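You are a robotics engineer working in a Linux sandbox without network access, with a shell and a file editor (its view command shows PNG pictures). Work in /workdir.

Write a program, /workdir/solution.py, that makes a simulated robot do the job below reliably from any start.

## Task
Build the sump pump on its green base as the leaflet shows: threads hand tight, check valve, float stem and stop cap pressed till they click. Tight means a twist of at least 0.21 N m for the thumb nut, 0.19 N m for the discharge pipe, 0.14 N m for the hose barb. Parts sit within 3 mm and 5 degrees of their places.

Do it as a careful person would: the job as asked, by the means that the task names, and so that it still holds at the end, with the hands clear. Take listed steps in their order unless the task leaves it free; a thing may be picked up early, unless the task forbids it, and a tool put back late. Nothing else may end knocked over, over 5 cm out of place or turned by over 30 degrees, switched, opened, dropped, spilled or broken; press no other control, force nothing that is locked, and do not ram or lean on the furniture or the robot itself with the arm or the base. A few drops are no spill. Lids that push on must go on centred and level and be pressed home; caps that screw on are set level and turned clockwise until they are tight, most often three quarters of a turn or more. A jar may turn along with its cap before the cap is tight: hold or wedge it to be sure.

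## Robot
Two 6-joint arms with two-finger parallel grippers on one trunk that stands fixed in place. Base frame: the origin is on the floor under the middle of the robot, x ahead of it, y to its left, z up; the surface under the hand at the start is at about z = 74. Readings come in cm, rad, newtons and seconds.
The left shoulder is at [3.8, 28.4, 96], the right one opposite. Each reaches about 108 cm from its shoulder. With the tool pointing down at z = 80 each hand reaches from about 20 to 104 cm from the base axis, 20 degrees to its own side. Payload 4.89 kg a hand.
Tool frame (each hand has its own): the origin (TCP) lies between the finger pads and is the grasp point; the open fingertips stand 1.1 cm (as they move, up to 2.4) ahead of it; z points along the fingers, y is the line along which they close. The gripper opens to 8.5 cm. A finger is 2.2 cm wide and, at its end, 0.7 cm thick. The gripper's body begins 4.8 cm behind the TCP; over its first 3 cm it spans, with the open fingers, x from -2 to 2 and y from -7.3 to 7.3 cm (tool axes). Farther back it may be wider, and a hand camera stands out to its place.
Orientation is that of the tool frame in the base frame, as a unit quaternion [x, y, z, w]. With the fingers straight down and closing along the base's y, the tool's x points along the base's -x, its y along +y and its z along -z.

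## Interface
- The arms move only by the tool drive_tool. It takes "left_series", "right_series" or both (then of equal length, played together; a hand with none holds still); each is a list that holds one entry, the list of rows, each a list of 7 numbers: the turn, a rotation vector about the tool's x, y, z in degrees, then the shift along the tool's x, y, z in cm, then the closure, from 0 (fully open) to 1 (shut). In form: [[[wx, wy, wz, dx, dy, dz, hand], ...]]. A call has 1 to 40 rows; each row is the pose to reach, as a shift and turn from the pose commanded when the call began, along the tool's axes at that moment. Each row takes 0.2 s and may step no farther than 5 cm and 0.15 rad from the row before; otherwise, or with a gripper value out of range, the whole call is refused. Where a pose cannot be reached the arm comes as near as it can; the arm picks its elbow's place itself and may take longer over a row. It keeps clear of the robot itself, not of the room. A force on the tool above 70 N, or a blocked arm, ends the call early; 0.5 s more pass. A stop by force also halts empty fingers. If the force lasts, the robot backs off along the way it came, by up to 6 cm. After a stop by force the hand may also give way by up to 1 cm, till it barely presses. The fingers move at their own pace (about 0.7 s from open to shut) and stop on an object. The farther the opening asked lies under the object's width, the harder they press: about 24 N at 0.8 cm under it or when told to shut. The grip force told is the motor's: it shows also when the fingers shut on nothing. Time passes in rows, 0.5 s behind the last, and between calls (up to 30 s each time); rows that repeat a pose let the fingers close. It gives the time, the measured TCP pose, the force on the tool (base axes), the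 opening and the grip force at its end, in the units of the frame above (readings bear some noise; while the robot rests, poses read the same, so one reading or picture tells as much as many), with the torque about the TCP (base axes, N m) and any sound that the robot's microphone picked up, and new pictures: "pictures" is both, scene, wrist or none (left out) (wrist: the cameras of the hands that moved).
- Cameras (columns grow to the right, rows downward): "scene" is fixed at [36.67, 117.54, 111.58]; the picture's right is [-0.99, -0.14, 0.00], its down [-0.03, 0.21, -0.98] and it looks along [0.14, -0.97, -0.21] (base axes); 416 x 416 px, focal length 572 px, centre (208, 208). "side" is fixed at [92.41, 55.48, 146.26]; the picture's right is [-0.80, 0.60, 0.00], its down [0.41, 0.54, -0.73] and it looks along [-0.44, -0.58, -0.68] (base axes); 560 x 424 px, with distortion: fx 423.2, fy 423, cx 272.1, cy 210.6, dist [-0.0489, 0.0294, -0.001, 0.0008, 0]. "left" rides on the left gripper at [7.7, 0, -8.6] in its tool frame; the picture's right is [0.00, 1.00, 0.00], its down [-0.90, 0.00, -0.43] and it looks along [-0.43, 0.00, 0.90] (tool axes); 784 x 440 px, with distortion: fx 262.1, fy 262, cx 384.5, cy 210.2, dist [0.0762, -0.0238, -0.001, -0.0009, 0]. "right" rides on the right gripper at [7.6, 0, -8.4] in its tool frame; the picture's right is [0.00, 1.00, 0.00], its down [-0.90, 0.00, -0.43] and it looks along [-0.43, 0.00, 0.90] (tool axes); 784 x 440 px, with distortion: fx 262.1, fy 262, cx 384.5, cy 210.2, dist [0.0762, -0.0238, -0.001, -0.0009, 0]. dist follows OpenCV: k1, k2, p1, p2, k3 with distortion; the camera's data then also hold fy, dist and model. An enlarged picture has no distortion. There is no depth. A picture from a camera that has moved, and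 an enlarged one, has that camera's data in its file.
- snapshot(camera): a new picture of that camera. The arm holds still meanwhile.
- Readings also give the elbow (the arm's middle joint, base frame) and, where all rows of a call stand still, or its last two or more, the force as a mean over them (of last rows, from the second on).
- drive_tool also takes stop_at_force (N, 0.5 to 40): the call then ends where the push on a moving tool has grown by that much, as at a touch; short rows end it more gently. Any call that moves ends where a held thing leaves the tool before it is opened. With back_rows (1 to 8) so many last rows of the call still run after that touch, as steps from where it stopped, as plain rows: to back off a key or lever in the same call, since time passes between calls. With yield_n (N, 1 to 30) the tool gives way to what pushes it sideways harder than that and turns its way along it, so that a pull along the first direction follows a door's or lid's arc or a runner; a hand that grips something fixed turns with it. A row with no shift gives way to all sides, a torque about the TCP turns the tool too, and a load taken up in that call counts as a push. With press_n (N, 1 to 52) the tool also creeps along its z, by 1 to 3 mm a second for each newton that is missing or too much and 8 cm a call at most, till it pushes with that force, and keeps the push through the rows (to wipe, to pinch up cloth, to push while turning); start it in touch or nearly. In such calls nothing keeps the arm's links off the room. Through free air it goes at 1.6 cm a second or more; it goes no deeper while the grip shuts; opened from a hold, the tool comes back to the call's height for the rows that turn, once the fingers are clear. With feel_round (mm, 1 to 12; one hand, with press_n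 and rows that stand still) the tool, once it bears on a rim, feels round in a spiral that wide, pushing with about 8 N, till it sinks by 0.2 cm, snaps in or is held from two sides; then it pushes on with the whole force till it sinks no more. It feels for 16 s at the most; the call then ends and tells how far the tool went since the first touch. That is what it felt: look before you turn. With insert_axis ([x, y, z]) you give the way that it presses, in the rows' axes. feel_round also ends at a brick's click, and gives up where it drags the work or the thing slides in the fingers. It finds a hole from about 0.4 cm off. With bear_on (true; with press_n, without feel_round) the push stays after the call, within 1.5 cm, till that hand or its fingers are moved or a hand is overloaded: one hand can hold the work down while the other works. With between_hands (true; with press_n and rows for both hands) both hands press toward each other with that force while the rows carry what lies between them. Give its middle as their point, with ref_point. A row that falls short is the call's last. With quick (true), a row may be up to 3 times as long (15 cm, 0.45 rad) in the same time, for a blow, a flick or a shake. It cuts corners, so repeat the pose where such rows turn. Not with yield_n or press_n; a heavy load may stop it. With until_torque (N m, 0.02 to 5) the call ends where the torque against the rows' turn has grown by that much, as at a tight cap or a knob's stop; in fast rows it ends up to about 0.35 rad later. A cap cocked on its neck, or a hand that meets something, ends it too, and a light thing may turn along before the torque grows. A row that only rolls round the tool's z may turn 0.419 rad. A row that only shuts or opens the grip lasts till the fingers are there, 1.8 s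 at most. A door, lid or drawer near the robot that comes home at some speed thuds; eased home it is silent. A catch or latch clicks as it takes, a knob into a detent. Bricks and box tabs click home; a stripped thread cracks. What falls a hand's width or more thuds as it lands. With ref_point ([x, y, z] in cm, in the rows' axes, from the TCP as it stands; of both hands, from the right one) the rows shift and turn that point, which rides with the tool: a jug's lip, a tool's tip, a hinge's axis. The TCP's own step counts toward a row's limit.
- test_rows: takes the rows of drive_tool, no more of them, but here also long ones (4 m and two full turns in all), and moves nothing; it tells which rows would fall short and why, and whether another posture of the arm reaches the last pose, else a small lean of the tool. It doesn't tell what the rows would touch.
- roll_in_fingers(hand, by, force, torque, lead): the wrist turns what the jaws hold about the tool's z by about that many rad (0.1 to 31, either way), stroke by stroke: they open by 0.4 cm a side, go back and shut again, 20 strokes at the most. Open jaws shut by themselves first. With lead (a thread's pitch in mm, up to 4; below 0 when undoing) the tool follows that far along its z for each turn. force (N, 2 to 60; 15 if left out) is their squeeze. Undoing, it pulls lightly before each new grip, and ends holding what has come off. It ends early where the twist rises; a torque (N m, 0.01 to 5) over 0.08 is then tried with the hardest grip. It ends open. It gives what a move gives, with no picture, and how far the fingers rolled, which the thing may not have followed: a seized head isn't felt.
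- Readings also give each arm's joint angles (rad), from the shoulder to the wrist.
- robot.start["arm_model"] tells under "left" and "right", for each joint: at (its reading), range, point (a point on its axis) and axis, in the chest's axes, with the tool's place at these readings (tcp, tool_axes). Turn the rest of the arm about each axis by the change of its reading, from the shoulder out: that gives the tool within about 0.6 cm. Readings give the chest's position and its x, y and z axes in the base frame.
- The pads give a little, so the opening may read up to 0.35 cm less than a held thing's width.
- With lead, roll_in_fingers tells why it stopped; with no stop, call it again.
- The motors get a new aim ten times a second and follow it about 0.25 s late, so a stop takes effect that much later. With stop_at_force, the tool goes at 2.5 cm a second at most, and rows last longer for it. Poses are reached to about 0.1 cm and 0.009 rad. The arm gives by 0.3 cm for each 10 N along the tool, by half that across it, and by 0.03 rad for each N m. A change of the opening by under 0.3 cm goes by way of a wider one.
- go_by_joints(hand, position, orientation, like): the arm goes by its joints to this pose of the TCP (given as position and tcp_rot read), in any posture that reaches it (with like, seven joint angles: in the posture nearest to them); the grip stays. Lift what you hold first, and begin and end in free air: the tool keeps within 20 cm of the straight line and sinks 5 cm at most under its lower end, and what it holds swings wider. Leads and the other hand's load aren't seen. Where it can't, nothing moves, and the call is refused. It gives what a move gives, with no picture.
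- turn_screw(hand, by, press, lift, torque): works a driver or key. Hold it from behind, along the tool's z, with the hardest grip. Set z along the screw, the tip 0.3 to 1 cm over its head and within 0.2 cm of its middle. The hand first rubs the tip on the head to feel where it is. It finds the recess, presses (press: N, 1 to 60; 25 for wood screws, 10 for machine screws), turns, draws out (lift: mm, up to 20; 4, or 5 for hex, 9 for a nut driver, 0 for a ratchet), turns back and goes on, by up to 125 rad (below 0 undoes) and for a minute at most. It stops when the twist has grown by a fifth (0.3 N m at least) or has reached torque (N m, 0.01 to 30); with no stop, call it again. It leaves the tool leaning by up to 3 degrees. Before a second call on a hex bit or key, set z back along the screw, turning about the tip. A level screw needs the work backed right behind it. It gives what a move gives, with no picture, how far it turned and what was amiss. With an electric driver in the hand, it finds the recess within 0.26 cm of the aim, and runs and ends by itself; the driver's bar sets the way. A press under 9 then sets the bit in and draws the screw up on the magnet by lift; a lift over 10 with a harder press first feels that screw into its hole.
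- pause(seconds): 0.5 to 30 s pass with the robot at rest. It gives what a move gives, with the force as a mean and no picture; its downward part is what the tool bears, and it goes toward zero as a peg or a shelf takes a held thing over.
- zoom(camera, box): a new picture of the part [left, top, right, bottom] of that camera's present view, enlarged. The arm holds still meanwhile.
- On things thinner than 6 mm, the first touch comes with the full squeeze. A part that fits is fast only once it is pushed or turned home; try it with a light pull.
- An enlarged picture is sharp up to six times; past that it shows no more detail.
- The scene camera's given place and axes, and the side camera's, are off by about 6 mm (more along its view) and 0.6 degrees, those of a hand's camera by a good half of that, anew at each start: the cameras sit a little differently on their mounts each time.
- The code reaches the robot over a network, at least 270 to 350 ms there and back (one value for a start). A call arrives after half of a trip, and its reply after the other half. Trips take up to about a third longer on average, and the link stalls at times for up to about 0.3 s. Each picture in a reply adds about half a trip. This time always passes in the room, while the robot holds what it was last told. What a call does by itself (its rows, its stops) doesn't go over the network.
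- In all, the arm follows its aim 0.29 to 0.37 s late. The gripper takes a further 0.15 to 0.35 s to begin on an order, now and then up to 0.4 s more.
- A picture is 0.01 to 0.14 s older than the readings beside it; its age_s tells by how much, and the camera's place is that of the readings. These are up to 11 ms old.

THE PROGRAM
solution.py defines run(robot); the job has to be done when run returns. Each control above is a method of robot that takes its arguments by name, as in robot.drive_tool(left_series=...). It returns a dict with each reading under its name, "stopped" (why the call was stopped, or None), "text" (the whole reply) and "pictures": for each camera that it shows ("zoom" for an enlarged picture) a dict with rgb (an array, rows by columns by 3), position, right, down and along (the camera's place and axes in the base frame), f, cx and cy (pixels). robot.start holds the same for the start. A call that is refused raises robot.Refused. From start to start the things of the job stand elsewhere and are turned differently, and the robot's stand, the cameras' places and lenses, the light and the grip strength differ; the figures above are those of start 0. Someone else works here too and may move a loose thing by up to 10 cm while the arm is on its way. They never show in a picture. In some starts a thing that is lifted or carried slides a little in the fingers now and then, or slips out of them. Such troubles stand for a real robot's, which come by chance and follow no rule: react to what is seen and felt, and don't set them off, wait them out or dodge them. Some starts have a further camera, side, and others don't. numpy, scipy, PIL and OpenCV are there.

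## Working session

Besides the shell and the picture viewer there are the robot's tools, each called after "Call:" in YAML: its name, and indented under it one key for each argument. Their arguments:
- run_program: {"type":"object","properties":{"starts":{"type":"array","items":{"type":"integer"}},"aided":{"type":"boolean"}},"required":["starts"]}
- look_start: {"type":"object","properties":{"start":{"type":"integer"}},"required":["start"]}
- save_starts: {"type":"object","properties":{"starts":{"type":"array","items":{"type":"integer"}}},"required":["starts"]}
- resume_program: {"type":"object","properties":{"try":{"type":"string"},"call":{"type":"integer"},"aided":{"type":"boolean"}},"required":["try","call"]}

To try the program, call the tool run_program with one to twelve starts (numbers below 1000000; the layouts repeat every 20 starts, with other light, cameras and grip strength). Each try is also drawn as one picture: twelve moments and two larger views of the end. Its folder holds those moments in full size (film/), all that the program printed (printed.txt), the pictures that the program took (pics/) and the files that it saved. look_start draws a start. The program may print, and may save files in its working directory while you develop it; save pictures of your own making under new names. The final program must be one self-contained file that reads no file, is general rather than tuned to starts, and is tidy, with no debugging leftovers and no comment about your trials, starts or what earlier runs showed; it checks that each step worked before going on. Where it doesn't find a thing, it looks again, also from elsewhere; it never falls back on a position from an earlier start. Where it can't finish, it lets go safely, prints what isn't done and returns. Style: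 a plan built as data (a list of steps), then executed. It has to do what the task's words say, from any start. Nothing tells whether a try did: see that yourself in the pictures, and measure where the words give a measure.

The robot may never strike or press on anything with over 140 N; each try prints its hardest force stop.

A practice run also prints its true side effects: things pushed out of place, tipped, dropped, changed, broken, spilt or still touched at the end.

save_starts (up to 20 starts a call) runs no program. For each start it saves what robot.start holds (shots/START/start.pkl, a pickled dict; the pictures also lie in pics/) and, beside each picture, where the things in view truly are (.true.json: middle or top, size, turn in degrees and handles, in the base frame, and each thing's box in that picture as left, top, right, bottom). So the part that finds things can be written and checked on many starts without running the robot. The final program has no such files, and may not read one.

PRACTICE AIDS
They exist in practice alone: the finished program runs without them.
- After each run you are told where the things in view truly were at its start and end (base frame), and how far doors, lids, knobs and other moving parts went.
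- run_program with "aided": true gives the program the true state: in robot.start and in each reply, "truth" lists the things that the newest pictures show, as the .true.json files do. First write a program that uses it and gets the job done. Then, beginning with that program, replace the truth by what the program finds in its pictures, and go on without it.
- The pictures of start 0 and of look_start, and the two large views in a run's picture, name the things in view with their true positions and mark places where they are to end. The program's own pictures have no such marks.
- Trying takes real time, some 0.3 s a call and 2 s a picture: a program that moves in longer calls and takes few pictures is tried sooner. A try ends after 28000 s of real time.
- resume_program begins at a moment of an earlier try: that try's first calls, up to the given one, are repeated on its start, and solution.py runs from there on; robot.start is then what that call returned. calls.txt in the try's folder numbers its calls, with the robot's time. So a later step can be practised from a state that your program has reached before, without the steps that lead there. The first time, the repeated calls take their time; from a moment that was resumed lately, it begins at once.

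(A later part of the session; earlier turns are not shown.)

```bash
cd /workdir && ls && wc -l src/*.py && cat src/g_job.py
```

```text
dev
pics
runs
shots
solution.py
src
start0
  194 src/a_shapes.py
  153 src/b_kit.py
  179 src/c_vision.py
  307 src/d_search.py
  242 src/e_arm.py
  239 src/f_site.py
  558 src/g_job.py
 1872 total
# ---------------------------------------------------------------------------------------------
# The job
# ---------------------------------------------------------------------------------------------

SURE = 0.33         # the least score at which a part counts as seen where it is expected
FOUND = 0.42        # the same, where it may lie in any way
CLEAR = 21.5        # height over the bench at which nothing of the kit is in the way
TRIES = 10          # for each step


class Job:
    def __init__(self, robot):
        self.arms = [Arm(robot, "left"), Arm(robot, "right")]
        self.arm = self.arms[0]     # the one at work; the other waits aside
        self.bench = 74.0
        self.site = None
        self.origin = None          # where the load was taken from
        self.holder = None          # the right hand, while it holds a part of the work

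    # -- Moving -------------------------------------------------------------------------------

    @property
    def other(self):
        return self.arms[1 - self.arms.index(self.arm)]

    def lifted(self, pose):
        """The pose, raised till the hand is clear of the kit."""
        lowest = min(pose(self.arm.outline)[:, 2].min(), self.arm.wrist_at(pose)[:, 2].min() - HOUSING)
        return pose.shifted(UP * max(self.bench + CLEAR - lowest, 0))

    def travel(self, goal):
        """Takes the empty hand up and across, to the goal or to above it."""
        self.arm.go(self.lifted(self.arm.aim), self.lifted(goal), within=np.inf)

    def carry(self, pose):
        """Takes the load low and gently to that pose, or to as far above it as the things round it ask for."""
        self.arm.go(*self.site.road(self.arm, pose * self.arm.load.pose.inv()), step=2.1)

    def park(self):
        rest = pointing_down((45, 52 * self.arm.sign, self.bench + 36), 0)
        if np.linalg.norm(self.arm.tool.t - rest.t) > 3:
            self.travel(rest)

    def employ(self, arm):
        """Makes this the arm at work, with the other one out of its way."""
        self.arm = arm
        self.arm = self.other
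        self.park()
        self.arm = arm

    def employ_at(self, place):
        """Changes arms if that place lies well on the side of the other one."""
        if place[1] * self.arm.sign < -14:
            self.employ(self.other)

    # -- Looking ------------------------------------------------------------------------------

    def overview(self, x, y):
        """A wide picture of the bench from high above that place."""
        self.arm.opening = OPEN
        self.travel(pointing_down((x, y, self.bench + 36), -self.arm.sign * np.pi / 2))
        return self.arm.picture(self.arm.tool((0, 0, 36)), 37)

    def close_look(self, thing, margin=3):
        return self.arm.picture(thing.middle, 2 * thing.kind.radius + 0.6 * thing.kind.height + margin)

    def look_from(self, centre, yaw, lean, distance, across):
        """A picture of that point, with the hand turned by yaw and leant to the side of its camera."""
        self.arm.opening = OPEN
        self.travel(upright(centre, yaw) * tipped(-lean) * Pose((0, 0, distance), DOWN))
        return self.arm.picture(centre, across)

    def looks_round(self, centre, distance, across):
        """Pictures of that point from three sides, one after the other."""
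        heading = self.arm.heading(centre)
        for roll in np.copysign(2.1, self.arm.roll(self.arm.aim)) * np.array([1, 0, -1]):
            yield self.look_from(centre, heading + roll, 0.25, distance, across)

    def find_base(self):
        """Finds the base and trues the camera on it. Returns its pose as this arm has it, and a wide view."""
        arm = self.arm
        for x, y in ((58, 5), (70, 15), (50, -10), (50, 25), (66, -5)):
            view = self.overview(x, y * arm.sign)
            found = sightings([view], BASE, np.array([40.0, -30.0]), (90, 30), self.bench, [])
            note("base", [(round(s, 2), t.pose.t) for s, t in found])
            score, base = ranked([*found, (0, None)])[0]
            if score > SURE:
                sides = np.radians([(-90 * arm.sign, 0), (0, 15), (45 * arm.sign, -15), (90 * arm.sign, 0)])
                views = [self.look_from(base.pose(UP * 4), yaw, lean, 21, 19) for yaw, lean in sides]
                pose, mount = calibrate(views, base.pose)
                note("calibrated", pose.t, np.degrees(pose.yaw), mount, agreement(views, BASE, pose, []))
                if agreement(views, BASE, pose, [])[0] > 0.6:
                    arm.true_eye(views, mount)
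                    return pose, view
        raise Trouble(f"the {arm.side} camera does not find the green base")

    def survey(self):
        """Trues both arms on the base and finds what stands round it."""
        views = []
        for arm in self.arms:
            self.employ(arm)
            pose, first = self.find_base()
            site = self.site = self.site or Site(Thing(BASE, pose))
            x, y, self.bench = site.base.pose.t
            arm.frame = site.base.pose * pose.inv()
            arm.tool, arm.aim = arm.frame * arm.tool, arm.frame * arm.aim
            first.camera = arm.frame * first.told.nudged(arm.mount)
            views += [first] + [self.overview(x + dx, y + dy * arm.sign) for dx, dy in ((5, 18), (-12, 20))]
        site.edge = bench_edge(views, site.base.pose)
        low, high = np.array([site.edge - 2, y - 44]), (x + 32, y + 38)
        kinds = site.missing()
        found = [sighting for kind in dict.fromkeys(kinds)
                 for sighting in sightings(views, kind, low, high, self.bench, [site.base], tries=25)]
        for score, part in ranked(best_set(kinds, [f for f in found if f[0] > SURE])):
            others = np.vstack([t.hoops for t in site.things])
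            if (np.linalg.norm(others[:, :2] - part.pose.t[:2], axis=1) > others[:, 3] + 0.5).all():
                note("found", part.kind.name, round(score, 2), part.pose.t, site.edge - x)
                site.add(part, views)
        site.fixtures.append(leaflet_in(views, site.base.pose, site.things))

    def still_there(self, view, part, span, least=SURE):
        """Measures a loose part anew, and tells whether it is where it was."""
        blockers = self.site.around(part.middle, 8, but=part)
        pose = locate([view], part.kind, part.pose, blockers, span)
        seen = likeness([view], part.kind, pose, blockers) > least or match([view], part.kind, pose, blockers) > least + 0.22
        note("look", part.kind.name, likeness([view], part.kind, pose, blockers), match([view], part.kind, pose, blockers), pose.t - part.pose.t)
        note_fit(view, part.kind, pose)
        if seen:
            part.pose = pose
        return seen

    def mistaken(self, view, part):
        """Whether a standing part, seen from close by, is upside down or more like another one of its colour."""
        if part.kind is CAP and part.pose.tilt < 0.1 and hollowness([view], end_over_end(CAP, part.pose)) > 0.25:
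            return True
        site, blockers = self.site, self.site.around(part.middle, 8, but=part)
        rivals = {t.kind for t in site.loose if t.kind.colour == part.kind.colour} - {part.kind}
        if not rivals or part.pose.tilt > 0.1 or abs(part.pose.t[2] - self.bench) > 0.2:
            return False
        best = max(match([view], kind, locate([view], kind, part.pose, blockers, 0.4), blockers) for kind in rivals)
        note("rival", best)
        return best > match([view], part.kind, part.pose, blockers) + 0.1

    def examine(self, kind, spot):
        """Looks at a spot from three sides for a stray part of that kind's colour. Returns whether one is there."""
        self.employ_at(spot)
        views = list(self.looks_round(spot, 14, 12 + max(2 * kind.radius, kind.height)))
        kinds = [other for other in dict.fromkeys(self.site.missing()) if other.colour == kind.colour]
        score, part = ranked(stray_at(views, other, spot, self.site) for other in kinds)[0]
        note("examined", part and part.kind.name, spot, score, part and (part.middle - (0, 0, self.bench)), part and np.degrees(part.pose.tilt))
        if score > FOUND:
            note_fit(views[0], part.kind, part.pose); note_fit(views[1], part.kind, part.pose); note_fit(views[2], part.kind, part.pose)
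            self.site.add(part, views)
        return score > FOUND

    def spots_in(self, view, kind):
        """Where a wide view suggests such a part, as (strength, place). Parts that it shows gone are struck off."""
        site, under = self.site, self.arm.tool.t[:2]
        for part in list(site.loose):
            shown = view.shows(part.points, site.around(part.middle, 15, but=part)).mean()
            if shown > 0.7 and part.pose.tilt < 0.1 and not self.still_there(view, part, 0.5, 0.23):
                site.loose.remove(part)
        standing = sightings([view], kind, under - (25, 20), under + (25, 20), self.bench, site.things)
        spots = Clue(view, kind, site).spots() + [(score, part.middle) for score, part in standing if site.is_new(part)]
        note("spots", [(round(float(s), 2), p.round().tolist()) for s, p in ranked(spots)[:4] if site.may_lie_at(p)])
        return [(strength, spot) for strength, spot in spots if site.may_lie_at(spot)]

    def seek(self, kind):
        """Looks for a part that is not known, first under the hand. Returns whether it, or one like it, turned up.

        Strong hints are followed at once, faint ones after the whole bench has been looked over.
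        """
        start, (x, y, _), spots, tried = self.arm.tool.t[:2], self.site.base.pose.t, [], []
        posts = sorted(product((x - 18, x + 4), y + np.array([-27, -9, 9, 27])), key=lambda p: np.hypot(*(p - start)))
        posts.insert(0, np.clip(start, (x - 18, y - 30), (x + 8, y + 30)))
        for post, least in zip(posts, [0.22] + [0.38] * 7 + [0.17]):
            self.employ_at(post)
            spots += self.spots_in(self.overview(*post), kind)
            for strength, spot in ranked(spots):
                if strength > least and len(tried) < 18 and all(np.linalg.norm(spot - t) > 4 for t in tried):
                    tried.append(spot)
                    if self.examine(kind, spot):
                        return True
        return False

    def find_strays(self):
        """Seeks each part whose whereabouts are not known, also those that turn out to be gone meanwhile."""
        lost = []
        for _ in PLAN:
            kind = next((kind for kind in self.site.missing() if kind not in lost), None)
            if kind and not self.seek(kind):
                lost.append(kind)

    # -- Taking a part ------------------------------------------------------------------------

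    def confirm(self, part, margin, span):
        """Measures a part before the fingers close in on it."""
        view = self.close_look(part, margin)
        if margin > 5 and view.shows(part.points).mean() < 0.9:
            return
        if not self.still_there(view, part, span):
            self.site.loose.remove(part)
            raise Trouble(f"the {part.kind.name} was not where it had been")
        if margin < 5 and self.mistaken(view, part):
            self.site.loose = [t for t in self.site.loose if t.kind.colour != part.kind.colour]
            raise Trouble(f"something else was taken for the {part.kind.name}")

    def descend(self, tool):
        """Feels its way down with open fingers to a grip."""
        arm = self.arm
        if arm.move(tool.shifted(UP), tool.shifted(0.25 * UP), step=0.5, stop_at_force=5):
            raise Trouble("the fingers met something on their way down")
        arm.aim = arm.aim.shifted(0.6 * (arm.tool.t - arm.aim.t))
        arm.move(tool, stop_at_force=5)

    def take(self, part, hold):
        """Grips a loose part."""
        arm, kind, site = self.arm, part.kind, self.site
        arm.opening = kind.width + SPREAD
        self.travel(part.pose * hold)
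        self.confirm(part, 11, 0.8)
        site.failed.append(part.pose * hold)
        above = part.points[:, 2].max() + 2.5 - (part.pose * hold)((0, 0, tip_lead(kind.width)))[2]
        arm.go((part.pose * hold).shifted(UP * above), step=2.5)
        self.confirm(part, 3, 0.3)
        self.descend(part.pose * hold)
        arm.set_gap(kind.width - SQUEEZE)
        if not (-0.45 < arm.gap - kind.width < 0.3 and self.still_there(self.close_look(part), part, 0.3)):
            raise Trouble(f"the fingers did not shut on the {kind.name}")
        site.failed.pop()
        site.loose.remove(part)
        arm.load, self.origin = Thing(kind, arm.tool.inv() * part.pose), part.pose
        note("held", arm.load.pose.t - hold.inv().t)

    # -- Bringing it to its place -------------------------------------------------------------

    def measure_grip(self, view):
        """Looks whether the part has slid or swung in the fingers, and if so measures how it sits now."""
        arm = self.arm
        kind, blockers, poses = arm.load.kind, self.site.around(arm.tool.t, 8), [arm.carried.pose]
        shares = [agreement([view], kind, poses[0], blockers)[0] + 0.15]
        swing = min(0.3, 1.2 / kind.height)
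        for spans, doubt in (((0.08, 0, 1.0, 0, 0, 0), 0), ((0.7, 0, 1.2, 0, swing, 0), 0.1)):
            if max(shares) < 0.65 or not doubt:
                pose = slide([view], kind, blockers, Freedom(poses[0], spans, arm.tool))
                poses.append(refine([view], kind, blockers, Freedom(pose, (0.06, 0.1, 0.1, 0.01, 0.03, 0), arm.tool)))
                shares.append(agreement([view], kind, poses[-1], blockers)[0] - doubt)
        note("in hand", np.array(shares), "moved", *[np.r_[(arm.tool.inv() * pose).t - arm.load.pose.t, np.degrees(Rot.from_matrix((arm.tool.inv() * pose).R @ arm.load.pose.R.T).as_rotvec())[1]] for pose in poses[1:]])
        note_fit(view, kind, poses[np.argmax(shares)])
        arm.load.pose = arm.tool.inv() * poses[np.argmax(shares)]

    def measure_seat(self, view, seat):
        """The seat, corrected by the little that the base is seen to be off in this view."""
        base = self.site.base
        blockers = [self.arm.carried, *self.site.around(seat.t, 8, but=base)]
        pose = refine([view], BASE, blockers, Freedom(base.pose, (0.1, 0.1, 0, 0, 0, 0)))
        share, count = agreement([view], BASE, pose, blockers)
        shift = pose.t - base.pose.t
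        note("seat", round(share, 2), count, shift)
        note_fit(view, BASE, pose, blockers)
        return seat.shifted(0.7 * shift) if share > SURE and count > 30 and np.linalg.norm(shift) < 0.15 else seat

    def bring(self, step, seat):
        """Carries the part to just above its entry. Returns the seat as measured there."""
        arm, above = self.arm, seat.shifted(UP * (step.entry - step.at[2] + 1.5))
        self.carry(above)
        if arm.carried.pose.t[2] > above.t[2] + 3:
            self.measure_grip(self.close_look(arm.carried))
            arm.go(Pose((*above.t[:2], arm.carried.pose.t[2]), above.R) * arm.load.pose.inv(),
                   above * arm.load.pose.inv(), step=1.5)
        view = self.close_look(arm.carried, 7)
        self.measure_grip(view)
        return self.measure_seat(view, seat)

    def lower(self, step, seat):
        """Lowers the part till it bears where it should; where it catches, it feels for the hole."""
        def too_high():
            return (arm.carried.pose.t - seat.t)[2] > step.early + step.catch + 0.3

        arm = self.arm
        arm.clicked = False
        seated = seat * arm.load.pose.inv()
        arm.settle(seated.shifted(UP * min(step.entry + 0.5 - step.at[2], (arm.carried.pose.t - seat.t)[2])))
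        note("over", arm.carried.pose.t - seat.t)
        end = seated.shifted(UP * (step.early or -0.3))
        for _ in range(2):
            arm.move(end, step=0.25, stop_at_force=8)
            note("lowered", arm.carried.pose.t - seat.t)
            if too_high():
                arm.bear_down(12, 3, feel_round=3)
                note("felt", arm.carried.pose.t - seat.t)
            if not too_high():
                return
            end = Pose((*arm.tool.t[:2], end.t[2]), end.R)
        self.measure_grip(self.close_look(arm.carried))
        if too_high():
            raise Trouble(f"the {step.kind.name} does not go into its place")

    def let_go(self, kind):
        """Opens the fingers and draws them up from the part."""
        arm = self.arm
        arm.load = None
        arm.set_gap(kind.width + LOOSE)
        arm.go(arm.aim.shifted(UP * 1.5), step=0.5)
        arm.go(arm.aim.shifted(UP * (kind.height - kind.tips + 2)), step=2)

    def put_down(self, pose):
        """Sets the load down at that pose, outside the work. Unless it stands, it has to be sought anew."""
        arm, kind = self.arm, self.arm.load.kind
        self.carry(pose.shifted(UP * 2))
        self.measure_grip(self.close_look(arm.carried))
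        tool = pose * arm.load.pose.inv()
        arm.go(tool.shifted(UP * (arm.aim.t[2] - tool.t[2])))
        arm.move(tool.shifted(-0.3 * UP), step=0.5, stop_at_force=4)
        self.let_go(kind)
        if pose.tilt < 0.1:
            self.site.loose.append(Thing(kind, pose))

    def inspect(self, step, seat):
        """Looks whether the part sits in its place; in doubt, from three sides."""
        def in_place():
            off = pose.t - seat.t
            note("inspect", match(views, kind, pose, blockers), off, np.degrees(pose.tilt))
            return match(views, kind, pose, blockers) > 0.5 and np.hypot(*off[:2]) < 0.35 and abs(off[2]) < 0.38

        kind, blockers = step.kind, self.site.around(seat.t, 8)
        views = [self.close_look(Thing(kind, seat))]
        self.arm.aim = self.arm.tool
        pose = slide(views, kind, blockers, Freedom(seat, (0, 0, 1.5, 0, 0, 0)))
        pose = refine(views, kind, blockers, Freedom(pose, (0.05, 0.05, 0.3, 0.01, 0.01, 0)))
        note_fit(views[0], kind, pose, blockers)
        if not in_place():
            views = list(self.looks_round(Thing(kind, seat).middle, 14, 2 * kind.radius + 0.6 * kind.height + 4))
            pose = locate_freely(views, kind, seat, blockers)
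            if not in_place() or pose.tilt > 0.08:
                raise Trouble(f"the {kind.name} does not sit in its place")
        self.site.built.append(Thing(kind, seat))

    # -- Making it fast -----------------------------------------------------------------------

    def press(self, step, seat):
        """Presses the part till it clicks: in the grip, and failing that from above with the shut fingertips."""
        arm, kind = self.arm, step.kind
        if not arm.clicked:
            arm.bear_down(20, 8)
            note("pressed", arm.carried.pose.t - seat.t)
        self.let_go(kind)
        for force in (28, 45):
            if not arm.clicked:
                top = pointing_down(seat(UP * (kind.height + tip_lead(0))), arm.aim.yaw)
                arm.set_gap(0)
                arm.settle(top.shifted(UP * 1.8))
                arm.move(top, step=0.25, stop_at_force=6)
                arm.bear_down(force, 8)
                note("pushed", arm.tool.t - top.t)
                arm.opening = kind.width + LOOSE
                arm.go(arm.aim.shifted(UP * 3.5), step=1)

    def regrip(self, kind, roll, centre):
        """Lets go of a part that sits fast, and grips it anew with the last joint at that turn."""
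        arm = self.arm
        arm.set_gap(kind.width + LOOSE)
        arm.spin(roll - arm.roll(arm.aim), centre - arm.aim.t, then=kind.width - SQUEEZE)
        if arm.get("finger_force") < 15:
            arm.set_gap(arm.opening)
        if not -0.45 < arm.gap - kind.width < 0.3:
            raise Trouble(f"the fingers lost the {kind.name}")

    def wind(self, step, centre, height, angle):
        """Turns the part by strokes of the wrist, that far at most. Returns whether it became tight.

        Once the thread bears, the strokes are short and slow, and the twist is read after each.
        """
        arm, twists = self.arm, []
        low, high = self.site.sweep(arm, step, arm.roll(arm.aim))
        roll = low
        while angle > 0.3:
            if roll - low < 0.4:
                self.regrip(step.kind, high, centre + height * UP)
                roll = high
            stroke = np.clip(1.6 * step.torque - twists[-1], 0.12, 0.35) if twists else min(roll - low, angle)
            sink = step.pitch * stroke / (2 * np.pi)
            if twists:
                stopped = arm.spin(-stroke, -sink * UP, 0.1)
            else:
                stopped = arm.spin(-stroke, -(sink + 0.05) * UP, until_torque=0.11)
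            twists.append(arm.get("moment")[2])
            note("stroke", roll - arm.roll(arm.aim), "twist", twists[-1], "height", height)
            if any(np.mean(twists[-n:]) > step.torque + 0.055 / np.sqrt(n) for n in range(1, len(twists) + 1)):
                return True
            if not stopped and max(twists[-3:]) < 0.08 and len(twists) != 2:
                twists = []
            done, roll = roll - arm.roll(arm.aim), arm.roll(arm.aim)
            angle -= max(done, 0.3)
            height = max(height - sink * done / stroke, 0)
            centre = centre + 0.006 * np.array(arm.get("contact_force")) * (1, 1, 0)
        return False

    def screw(self, step, seat):
        """Starts the thread with a quarter turn in the grip that brought the part, then winds it down."""
        arm = self.arm
        foot, arm.load = arm.carried.pose.t, None
        arm.move(arm.aim.turned(-np.pi / 2 * UP, foot).shifted(-0.12 * UP), until_torque=step.torque)
        angle = 2 * np.pi * (step.turns - 0.25 if step.turns else step.catch / step.pitch + 3)
        tight = self.wind(step, (seat * grip(step.kind)).t, step.catch - 0.25 * step.pitch, angle)
        note("tight", tight)
        self.let_go(step.kind)
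        if not (tight or step.turns):
            raise Trouble(f"the {step.kind.name} does not get tight")

    def reach_for(self, step, roll):
        """Brings the open fingers round a part that sits in its place."""
        kind, tool = step.kind, self.site.holding(self.arm, step, roll)
        self.arm.opening = kind.width + SPREAD
        self.travel(tool)
        self.arm.go(tool.shifted(UP * (kind.height - kind.tips + 1)), step=2)
        self.descend(tool)

    def steady(self, kind):
        """Has the right hand hold a built part from the side, where there is room, and leaves the left one at work."""
        self.employ(self.arms[1])
        arm, part = self.arm, next(t for t in self.site.built if t.kind is kind)
        tool = self.site.side_grip(arm, part)
        if tool:
            back = tool.nudged([0, 0, -5, 0, 0, 0])
            arm.opening = kind.width + SPREAD
            self.travel(back)
            arm.go(back.shifted(UP * 6), step=2)
            if arm.move(back, tool, step=0.5, stop_at_force=6):
                self.site.failed.append(tool)
                raise Trouble(f"the fingers met something on their way to the {kind.name}")
            arm.settle(tool)
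            arm.set_gap(kind.width - SQUEEZE)
            self.holder = Thing(hand(arm.gap, camera=True), arm.tool)
            self.site.fixtures.append(self.holder)
            self.arm = self.other

    def unhand(self):
        """Takes the right hand off the part that it held."""
        if self.holder:
            self.site.fixtures.remove(self.holder)
            self.holder = None
            self.park()
            self.arm = self.arms[1]
            self.arm.set_gap(self.arm.gap + SPREAD)
            self.arm.go(self.arm.aim.nudged([0, 0, -5, 0, 0, 0]), step=1)

    def tighten(self, step):
        if step.hold:
            self.steady(step.hold)
        self.reach_for(step, self.site.sweep(self.arm, step, 0)[1])
        tight = self.wind(step, self.site.holding(self.arm, step, 0).t, 0.05, 6 * np.pi)
        note("tight", tight)
        self.let_go(step.kind)
        self.unhand()
        return tight

    def face(self, step):
        """Turns the motor in its place till its label faces the way that the leaflet shows."""
        arm, motor = self.arm, Thing(step.kind, self.site.place_of(step))
        views = [self.look_from(motor.pose(4 * UP), 0, 0.35, 14, 13)]
        more = self.looks_round(motor.pose(4 * UP), 14, 13)
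        while (bearing := label_bearing(views, motor, [self.site.base])) is None:
            views.append(next(more, None))
            if views[-1] is None:
                raise Trouble("the label of the motor is not to be seen")
        if abs(bearing) < np.radians(1.5):
            return True
        self.reach_for(step, bearing / 2)
        arm.set_gap(step.kind.width - SQUEEZE)
        arm.spin(-bearing, 0 * UP, 0.25, until_torque=0.2)
        self.let_go(step.kind)
        return False

    # -- Steps --------------------------------------------------------------------------------

    def fit(self, step):
        """Brings a part into its place and makes it fast. Returns False if it only got as far as a detour."""
        site, place = self.site, self.site.place_of(step).t
        parts = [part for part in site.loose if part.kind is step.kind]
        if not parts:
            raise Lost(f"the {step.kind.name} is not to be seen")
        part = min(parts, key=lambda p: np.linalg.norm(p.pose.t - place) + 50 * p.pose.tilt)
        off = part.pose.t - place
        entered = np.linalg.norm(off[:2]) < 0.4 and off[2] < step.entry - step.at[2] - 0.3 and part.pose.tilt < 0.1
        if entered and step.how == "set" and off[2] < 0.25:
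            site.loose.remove(part)
            site.built.append(part)
            return True
        part, arm, hold, goal, seat = site.next_move([self.arm, self.other], step, part)
        self.employ(arm)
        if entered and goal is step:
            part.pose = Pose(part.pose.t, seat.R)
        self.take(part, hold)
        if goal is not step:
            self.put_down(seat)
            return False
        aim = seat if entered else self.bring(step, seat)
        self.lower(step, aim)
        if step.how == "screw":
            self.screw(step, aim)
        elif step.how == "click":
            self.press(step, aim)
        else:
            self.let_go(step.kind)
        self.inspect(step, seat)
        return True

    def come_clear(self):
        """Puts back what the hand still carries, and takes the hands off the work."""
        arm = self.arm
        if arm.load:
            self.put_down(self.origin)
        else:
            arm.set_gap(min(arm.gap + LOOSE, OPEN))
            arm.go(self.lifted(arm.aim), step=2)
        self.unhand()

    def perform(self, step):
        """Tries a step till it is done. Returns whether it is."""
        action, troubled, tries = {"face": self.face, "tighten": self.tighten}.get(step.how, self.fit), False, 0
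        while tries < TRIES:
            try:
                if troubled:
                    self.come_clear()
                self.find_strays()
                troubled, tries = False, tries + 1
                if action(step):
                    return True
            except Trouble as trouble:
                print(f"Trouble with the {step.kind.name}: {trouble}")
                troubled, tries = True, tries + troubled + 4 * isinstance(trouble, Lost)
        return False

    def withdraw(self):
        """Leaves the work with both hands empty and clear."""
        try:
            if self.site and (self.arm.load or self.arm.get("finger_force") > 5 or self.other.get("finger_force") > 5):
                self.come_clear()
            self.employ(self.other)
            self.park()
        except Trouble as trouble:
            print(f"The hands could not be parked: {trouble}")


def run(robot):
    job, left = Job(robot), list(PLAN)
    try:
        job.survey()
        for step in PLAN:
            if job.perform(step):
                left.remove(step)
            elif step.entry:
                break
    except (Trouble, robot.Refused) as trouble:
        print(f"Stopped: {trouble}")
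    job.withdraw()
    print("Not done: " + ", ".join(f"{step.how} the {step.kind.name}" for step in left) if left else "The pump is built.")
```

```bash
cd /workdir && cat src/b_kit.py && cat dev/build.py
```

```text
# ---------------------------------------------------------------------------------------------
# The kit and the plan
# ---------------------------------------------------------------------------------------------

@dataclass(eq=False)
class Kind:
    """A kind of part. Heights count from its foot."""
    name: str
    bodies: list
    rings: list = ()    # (radius, height) of the rims that show best from above
    patch: tuple = ()   # (radius, height) of a circle on which its colour shows
    colour: str = ""
    width: float = 0    # between the fingers
    tips: float = 0     # height of the fingertips when it is gripped
    aside: float = 0    # how far from its axis it is gripped
    rests_at: float = 0  # height of its foot over the bench
    two_way: bool = False  # both of its ends are alike

    def __post_init__(self):
        self.hoops = np.unique([hoop for body in self.bodies for hoop in body.hoops()], axis=0)
        self.height = self.hoops[:, 2].max()
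        self.radius = (np.hypot(*self.hoops[:, :2].T) + self.hoops[:, 3]).max()
        self.points = np.vstack([circle(*hoop, 0.9)[0] if hoop[3] else hoop[:3] for hoop in self.hoops])

    @cached_property
    def rests(self):
        """The ways in which it can lie on a level: poses with its middle over the origin."""
        poses = [tipped(tilt) * Pose(-UP * self.height / 2) for tilt in np.radians(range(181))]
        poses = [pose.shifted(-UP * pose(self.points)[:, 2].min()) for pose in poses]
        depths = -np.array([pose(self.points.mean(0))[2] for pose in poses])
        return [poses[k] for k in np.flatnonzero(depths == maximum_filter(depths, 9))]


@dataclass(eq=False)
class Thing:
    kind: Kind
    pose: Pose

    @property
    def points(self):
        return self.pose(self.kind.points)

    @property
    def hoops(self):
        if self.pose.tilt > 0.1:
            return np.pad(self.points, ((0, 0), (0, 1)))
        return np.c_[self.pose(self.kind.hoops[:, :3]), self.kind.hoops[:, 3]]

    @property
    def middle(self):
        return self.pose(UP * self.kind.height / 2)

    def hit(self, eye, rays):
        """For each ray the least t at which eye + t * ray meets the thing."""
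        return np.min([body.hit(self.pose.inv()(eye), rays @ self.pose.R) for body in self.kind.bodies], axis=0)


@dataclass(eq=False)
class Step:
    """One thing to do with one part. Places are those of its foot, in the frame of the base."""
    how: str                # set, click or screw bring the part; face and tighten turn it in its place
    kind: Kind
    at: tuple
    entry: float = 0        # height of its foot when it first meets the work
    hold: Kind = None       # the part that the other hand holds meanwhile
    early: float = 0        # how far above its place the fingers have to let it go
    catch: float = 0        # how far above its place its thread or its catch begins
    pitch: float = 0        # of its thread
    torque: float = 0       # N m that count as tight
    turns: float = 0        # so many turns only, where it is to be tightened later
    tilt: float = 0         # of a part that is put aside on the bench


def turned(*outline):
    return [Lathe(outline)]


ROD_X, ROD_TOP, SOCKET_Y, BOSS_Y = 6.0, 18.5, 9.8, -9.8
BASE = Kind("green base", [
    Lathe([(0, 0), (5.2, 0), (5.2, 4.2), (4.2, 4.2), (4.0, 4.0), (4.0, 1.4), (0.4, 1.4), (0.4, 2.87),
           (0.27, 3.0), (0, 3.0)]),
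    Lathe([(0, 1.0), (1.2, 1.0), (1.2, 3.4), (0.78, 3.4), (0.64, 3.26), (0.64, 1.4), (0, 1.4)], (0, SOCKET_Y)),
    Lathe([(0, 1.0), (1.9, 1.0), (1.9, 3.35), (1.2, 3.35), (1.2, 4.56), (0, 4.56)], (0, BOSS_Y)),
    *[Lathe([(0, 1.0), (0.3, 1.0), (0.3, 18.35), (0.15, ROD_TOP), (0, ROD_TOP)], (x, 0)) for x in (-ROD_X, ROD_X)],
], [(5.2, 4.2), (4.1, 4.1)], (4.7, 4.2), "green")
LEAFLET = Kind("leaflet", [Slab((0, -22, 0), (0, 22, 30))], colour="pale")
BUSH = Kind("thrust bush", turned((0.45, 0), (1.6, 0), (1.6, 0.8), (0.56, 0.8), (0.45, 0.69)),
            [(1.6, 0.8), (0.5, 0.8)], (1.1, 0.8), "brass", 3.2, 0.2, two_way=True)
IMPELLER = Kind("impeller", turned((0, 0), (3.4, 0), (3.4, 0.35), (1.0, 0.35), (1.0, 2.4), (0.5, 2.4),
                                   (0.5, 8.33), (0.32, 8.5), (0, 8.5)),
                [(3.4, 0.35)], (2.3, 0.7), "orange", 1.0, 4.6)
INLET = Kind("inlet plate", turned((1.7, 0), (3.95, 0), (3.95, 0.6), (5.2, 0.6), (5.2, 1.8), (4.82, 1.8),
                                   (4.64, 1.62), (4.64, 1.2), (2.2, 1.2), (2.2, 2.5), (1.7, 2.5)),
             [(5.2, 1.8), (1.7, 2.5)], (3.6, 1.2), "black", 4.4, 1.45)
SCREEN = Kind("intake screen", turned((4.2, 0), (4.6, 0), (4.6, 2.78), (4.2, 2.78)),
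              [(4.6, 2.8), (4.2, 2.8)], (4.4, 2.8), "pale", 0.4, 1.75, aside=4.4, two_way=True)
PLATE = Kind("seal plate", turned((0.55, 0), (4.15, 0), (4.15, 0.65), (5.2, 0.65), (5.2, 1.3), (2.0, 1.3),
                                  (2.0, 2.56), (1.84, 2.7), (1.4, 2.7), (1.24, 2.56), (1.24, 1.5), (0.55, 1.5)),
             [(5.2, 1.3), (1.3, 2.65)], (3.8, 1.3), "grey", 4.0, 1.55)
SEAL = Kind("shaft seal", turned((0.54, 0), (1.2, 0), (1.2, 1.2), (0.65, 1.2), (0.54, 1.1)),
            [(1.2, 1.2), (0.57, 1.2)], (0.9, 1.2), "red", 2.4, 0.5, two_way=True)
MOTOR = Kind("pump motor", turned((0, 0), (4.2, 0), (4.2, 7.0), (3.7, 7.5), (1.6, 7.5), (1.6, 9.8), (1.4, 10),
                                  (0, 10)),
             [(4.2, 7.0), (1.55, 9.9)], (3.2, 7.5), "blue", 3.2, 7.8)
YOKE = Kind("pump yoke", [Slab((-7.5, -2.4, 0), (7.5, 2.4, 1), [(-ROD_X, 0, 0.42), (0, 0, 1.69), (ROD_X, 0, 0.42)])],
            [(1.69, 1.0)], (2.1, 1.0), "yellow", 4.8, 0.2, two_way=True)
NUT = Kind("thumb nut", turned((0.34, 0), (0.78, 0), (0.78, 0.5), (1.47, 0.5), (1.47, 1.49), (0.34, 1.49)),
           [(1.47, 1.5), (0.32, 1.5)], (0.95, 1.5), "brass", 3.0, 0.35)
PIPE = Kind("discharge pipe", turned((0, 0), (1.87, 0), (1.87, 1.65), (1.74, 1.8), (1.34, 1.8), (1.34, 8.3),
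                                     (1.14, 8.5), (0, 8.5)),
            [(1.3, 8.35)], (0.7, 8.5), "white", 2.7, 6.0)
VALVE = Kind("check valve", turned((0, 0), (1.86, 0), (1.86, 2.2), (2.0, 2.2), (2.29, 2.5), (2.29, 4.5), (2.0, 4.8),
                                   (1.2, 4.8), (1.2, 6), (0, 6)),
             [(2.3, 4.5), (1.2, 6.0)], (0.7, 6.0), "grey", 4.6, 2.5)
BARB = Kind("hose barb", turned((0, 0), (1.79, 0), (1.79, 1.62), (1.65, 1.78), (1.12, 1.78), (1.12, 4.2),
                                (0.98, 5), (0.78, 5), (0.78, 2), (0, 2)),
            [(0.8, 5.0), (1.79, 1.65)], (0.95, 4.5), "brass", 2.2, 2.3)
BLOCK = Kind("block of the float stem", [Slab((-3.3, -3.3, 0), (3.3, 3.3, 3.0))])
STEM = Kind("float stem", turned((0, 0), (0.6, 0), (0.6, 14.85), (0.45, 15), (0, 15)),
            [(0.57, 14.9)], (0.25, 14.7), "white", 1.2, 10.5, rests_at=0.8, two_way=True)
SPACER = Kind("float spacer", turned((0.66, 0), (1.07, 0), (1.07, 2.98), (0.76, 2.98), (0.66, 2.88)),
              [(1.1, 3.0), (0.7, 3.0)], (0.92, 3.0), "yellow", 2.2, 1.9, two_way=True)
FLOAT = Kind("float", turned((0.68, 0), (2.1, 0), (2.7, 0.6), (2.7, 4.4), (2.1, 5), (0.9, 5), (0.68, 4.8)),
             [(2.7, 4.4), (0.72, 4.85)], (2.4, 4.7), "black", 5.4, 3.4, two_way=True)
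CAP = Kind("stop cap", turned((0, 1.1), (0.66, 1.1), (0.66, 0), (1.19, 0), (1.19, 1.5), (1.03, 1.62), (0, 1.62)),
           [(1.17, 1.52)], (0.45, 1.6), "red", 2.4, 0.3)

# The yoke rocks on the motor, so the first nut only runs down to it until the second one is on.
# The valve can turn on the pipe, so the other hand holds it while the barb is tightened.
PLAN = [
    Step("set", BUSH, (0, 0, 1.4), entry=3.0),
    Step("set", IMPELLER, (0, 0, 2.2), entry=4.2),
    Step("set", INLET, (0, 0, 3.6), entry=4.2),
    Step("set", SCREEN, (0, 0, 4.8), entry=5.4),
    Step("set", PLATE, (0, 0, 7.0), entry=10.7),
    Step("set", SEAL, (0, 0, 8.3), entry=10.7, early=1.0),
    Step("set", MOTOR, (0, 0, 8.3), entry=10.7),
    Step("face", MOTOR, (0, 0, 8.3)),
    Step("set", YOKE, (0, 0, 15.8), entry=ROD_TOP),
    Step("screw", NUT, (-ROD_X, 0, 16.8), entry=ROD_TOP, catch=0.57, pitch=0.1, torque=0.21, turns=5.2),
    Step("screw", NUT, (ROD_X, 0, 16.8), entry=ROD_TOP, catch=0.57, pitch=0.1, torque=0.21),
    Step("tighten", NUT, (-ROD_X, 0, 16.8), pitch=0.1, torque=0.21),
    Step("screw", PIPE, (0, BOSS_Y, 3.43), entry=4.56, catch=0.6, pitch=0.2, torque=0.19),
    Step("click", VALVE, (0, BOSS_Y, 9.93), entry=11.93, catch=0.6),
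    Step("screw", BARB, (0, BOSS_Y, 14.73), entry=15.93, catch=0.6, pitch=0.2, torque=0.14, turns=2.7),
    Step("tighten", BARB, (0, BOSS_Y, 14.73), hold=VALVE, pitch=0.2, torque=0.14),
    Step("click", STEM, (0, SOCKET_Y, 1.4), entry=3.4, catch=0.6),
    Step("set", SPACER, (0, SOCKET_Y, 3.4), entry=16.4, early=4.5),
    Step("set", FLOAT, (0, SOCKET_Y, 6.4), entry=16.4, early=0.3),
    Step("click", CAP, (0, SOCKET_Y, 15.3), entry=16.4, catch=0.6),
]


"""build.py [steps=a-b,c] [from=RUNDIR:step] [exp=file] | final"""
import sys,glob,pickle,zlib,base64,re
a=dict(x.split('=') if '=' in x else (x,1) for x in sys.argv[1:])
src=''.join(open(f).read() for f in sorted(glob.glob('/workdir/src/*.py')))
if 'final' in a:
    src=re.sub(r'(?m)^ *note(_view|_fit)?\(.*\n','',src).rstrip()+'\n'
else:
    st=''; first=0
    if 'from' in a:
        r,k=a['from'].split(':'); s=pickle.load(open(f'/workdir/runs/{r}/states.pkl','rb'))[int(k)]; first=int(k)
        st=base64.b64encode(zlib.compress(pickle.dumps(s))).decode(); print('resume',r,'at call',s['n'])
    steps=[]
    for p in a.get('steps',f'{first}-19').split(','):
        if p: q=[int(x) for x in p.split('-')]; steps+=list(range(q[0],q[-1]+1))
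    src+=f"STATE = {st!r}\nSTEPS = {steps}\n"+open('/workdir/dev/debug.py').read()
    if 'exp' in a: src+=open(a['exp']).read()
open('/workdir/solution.py','w').write(src); compile(src,'s','exec')
```

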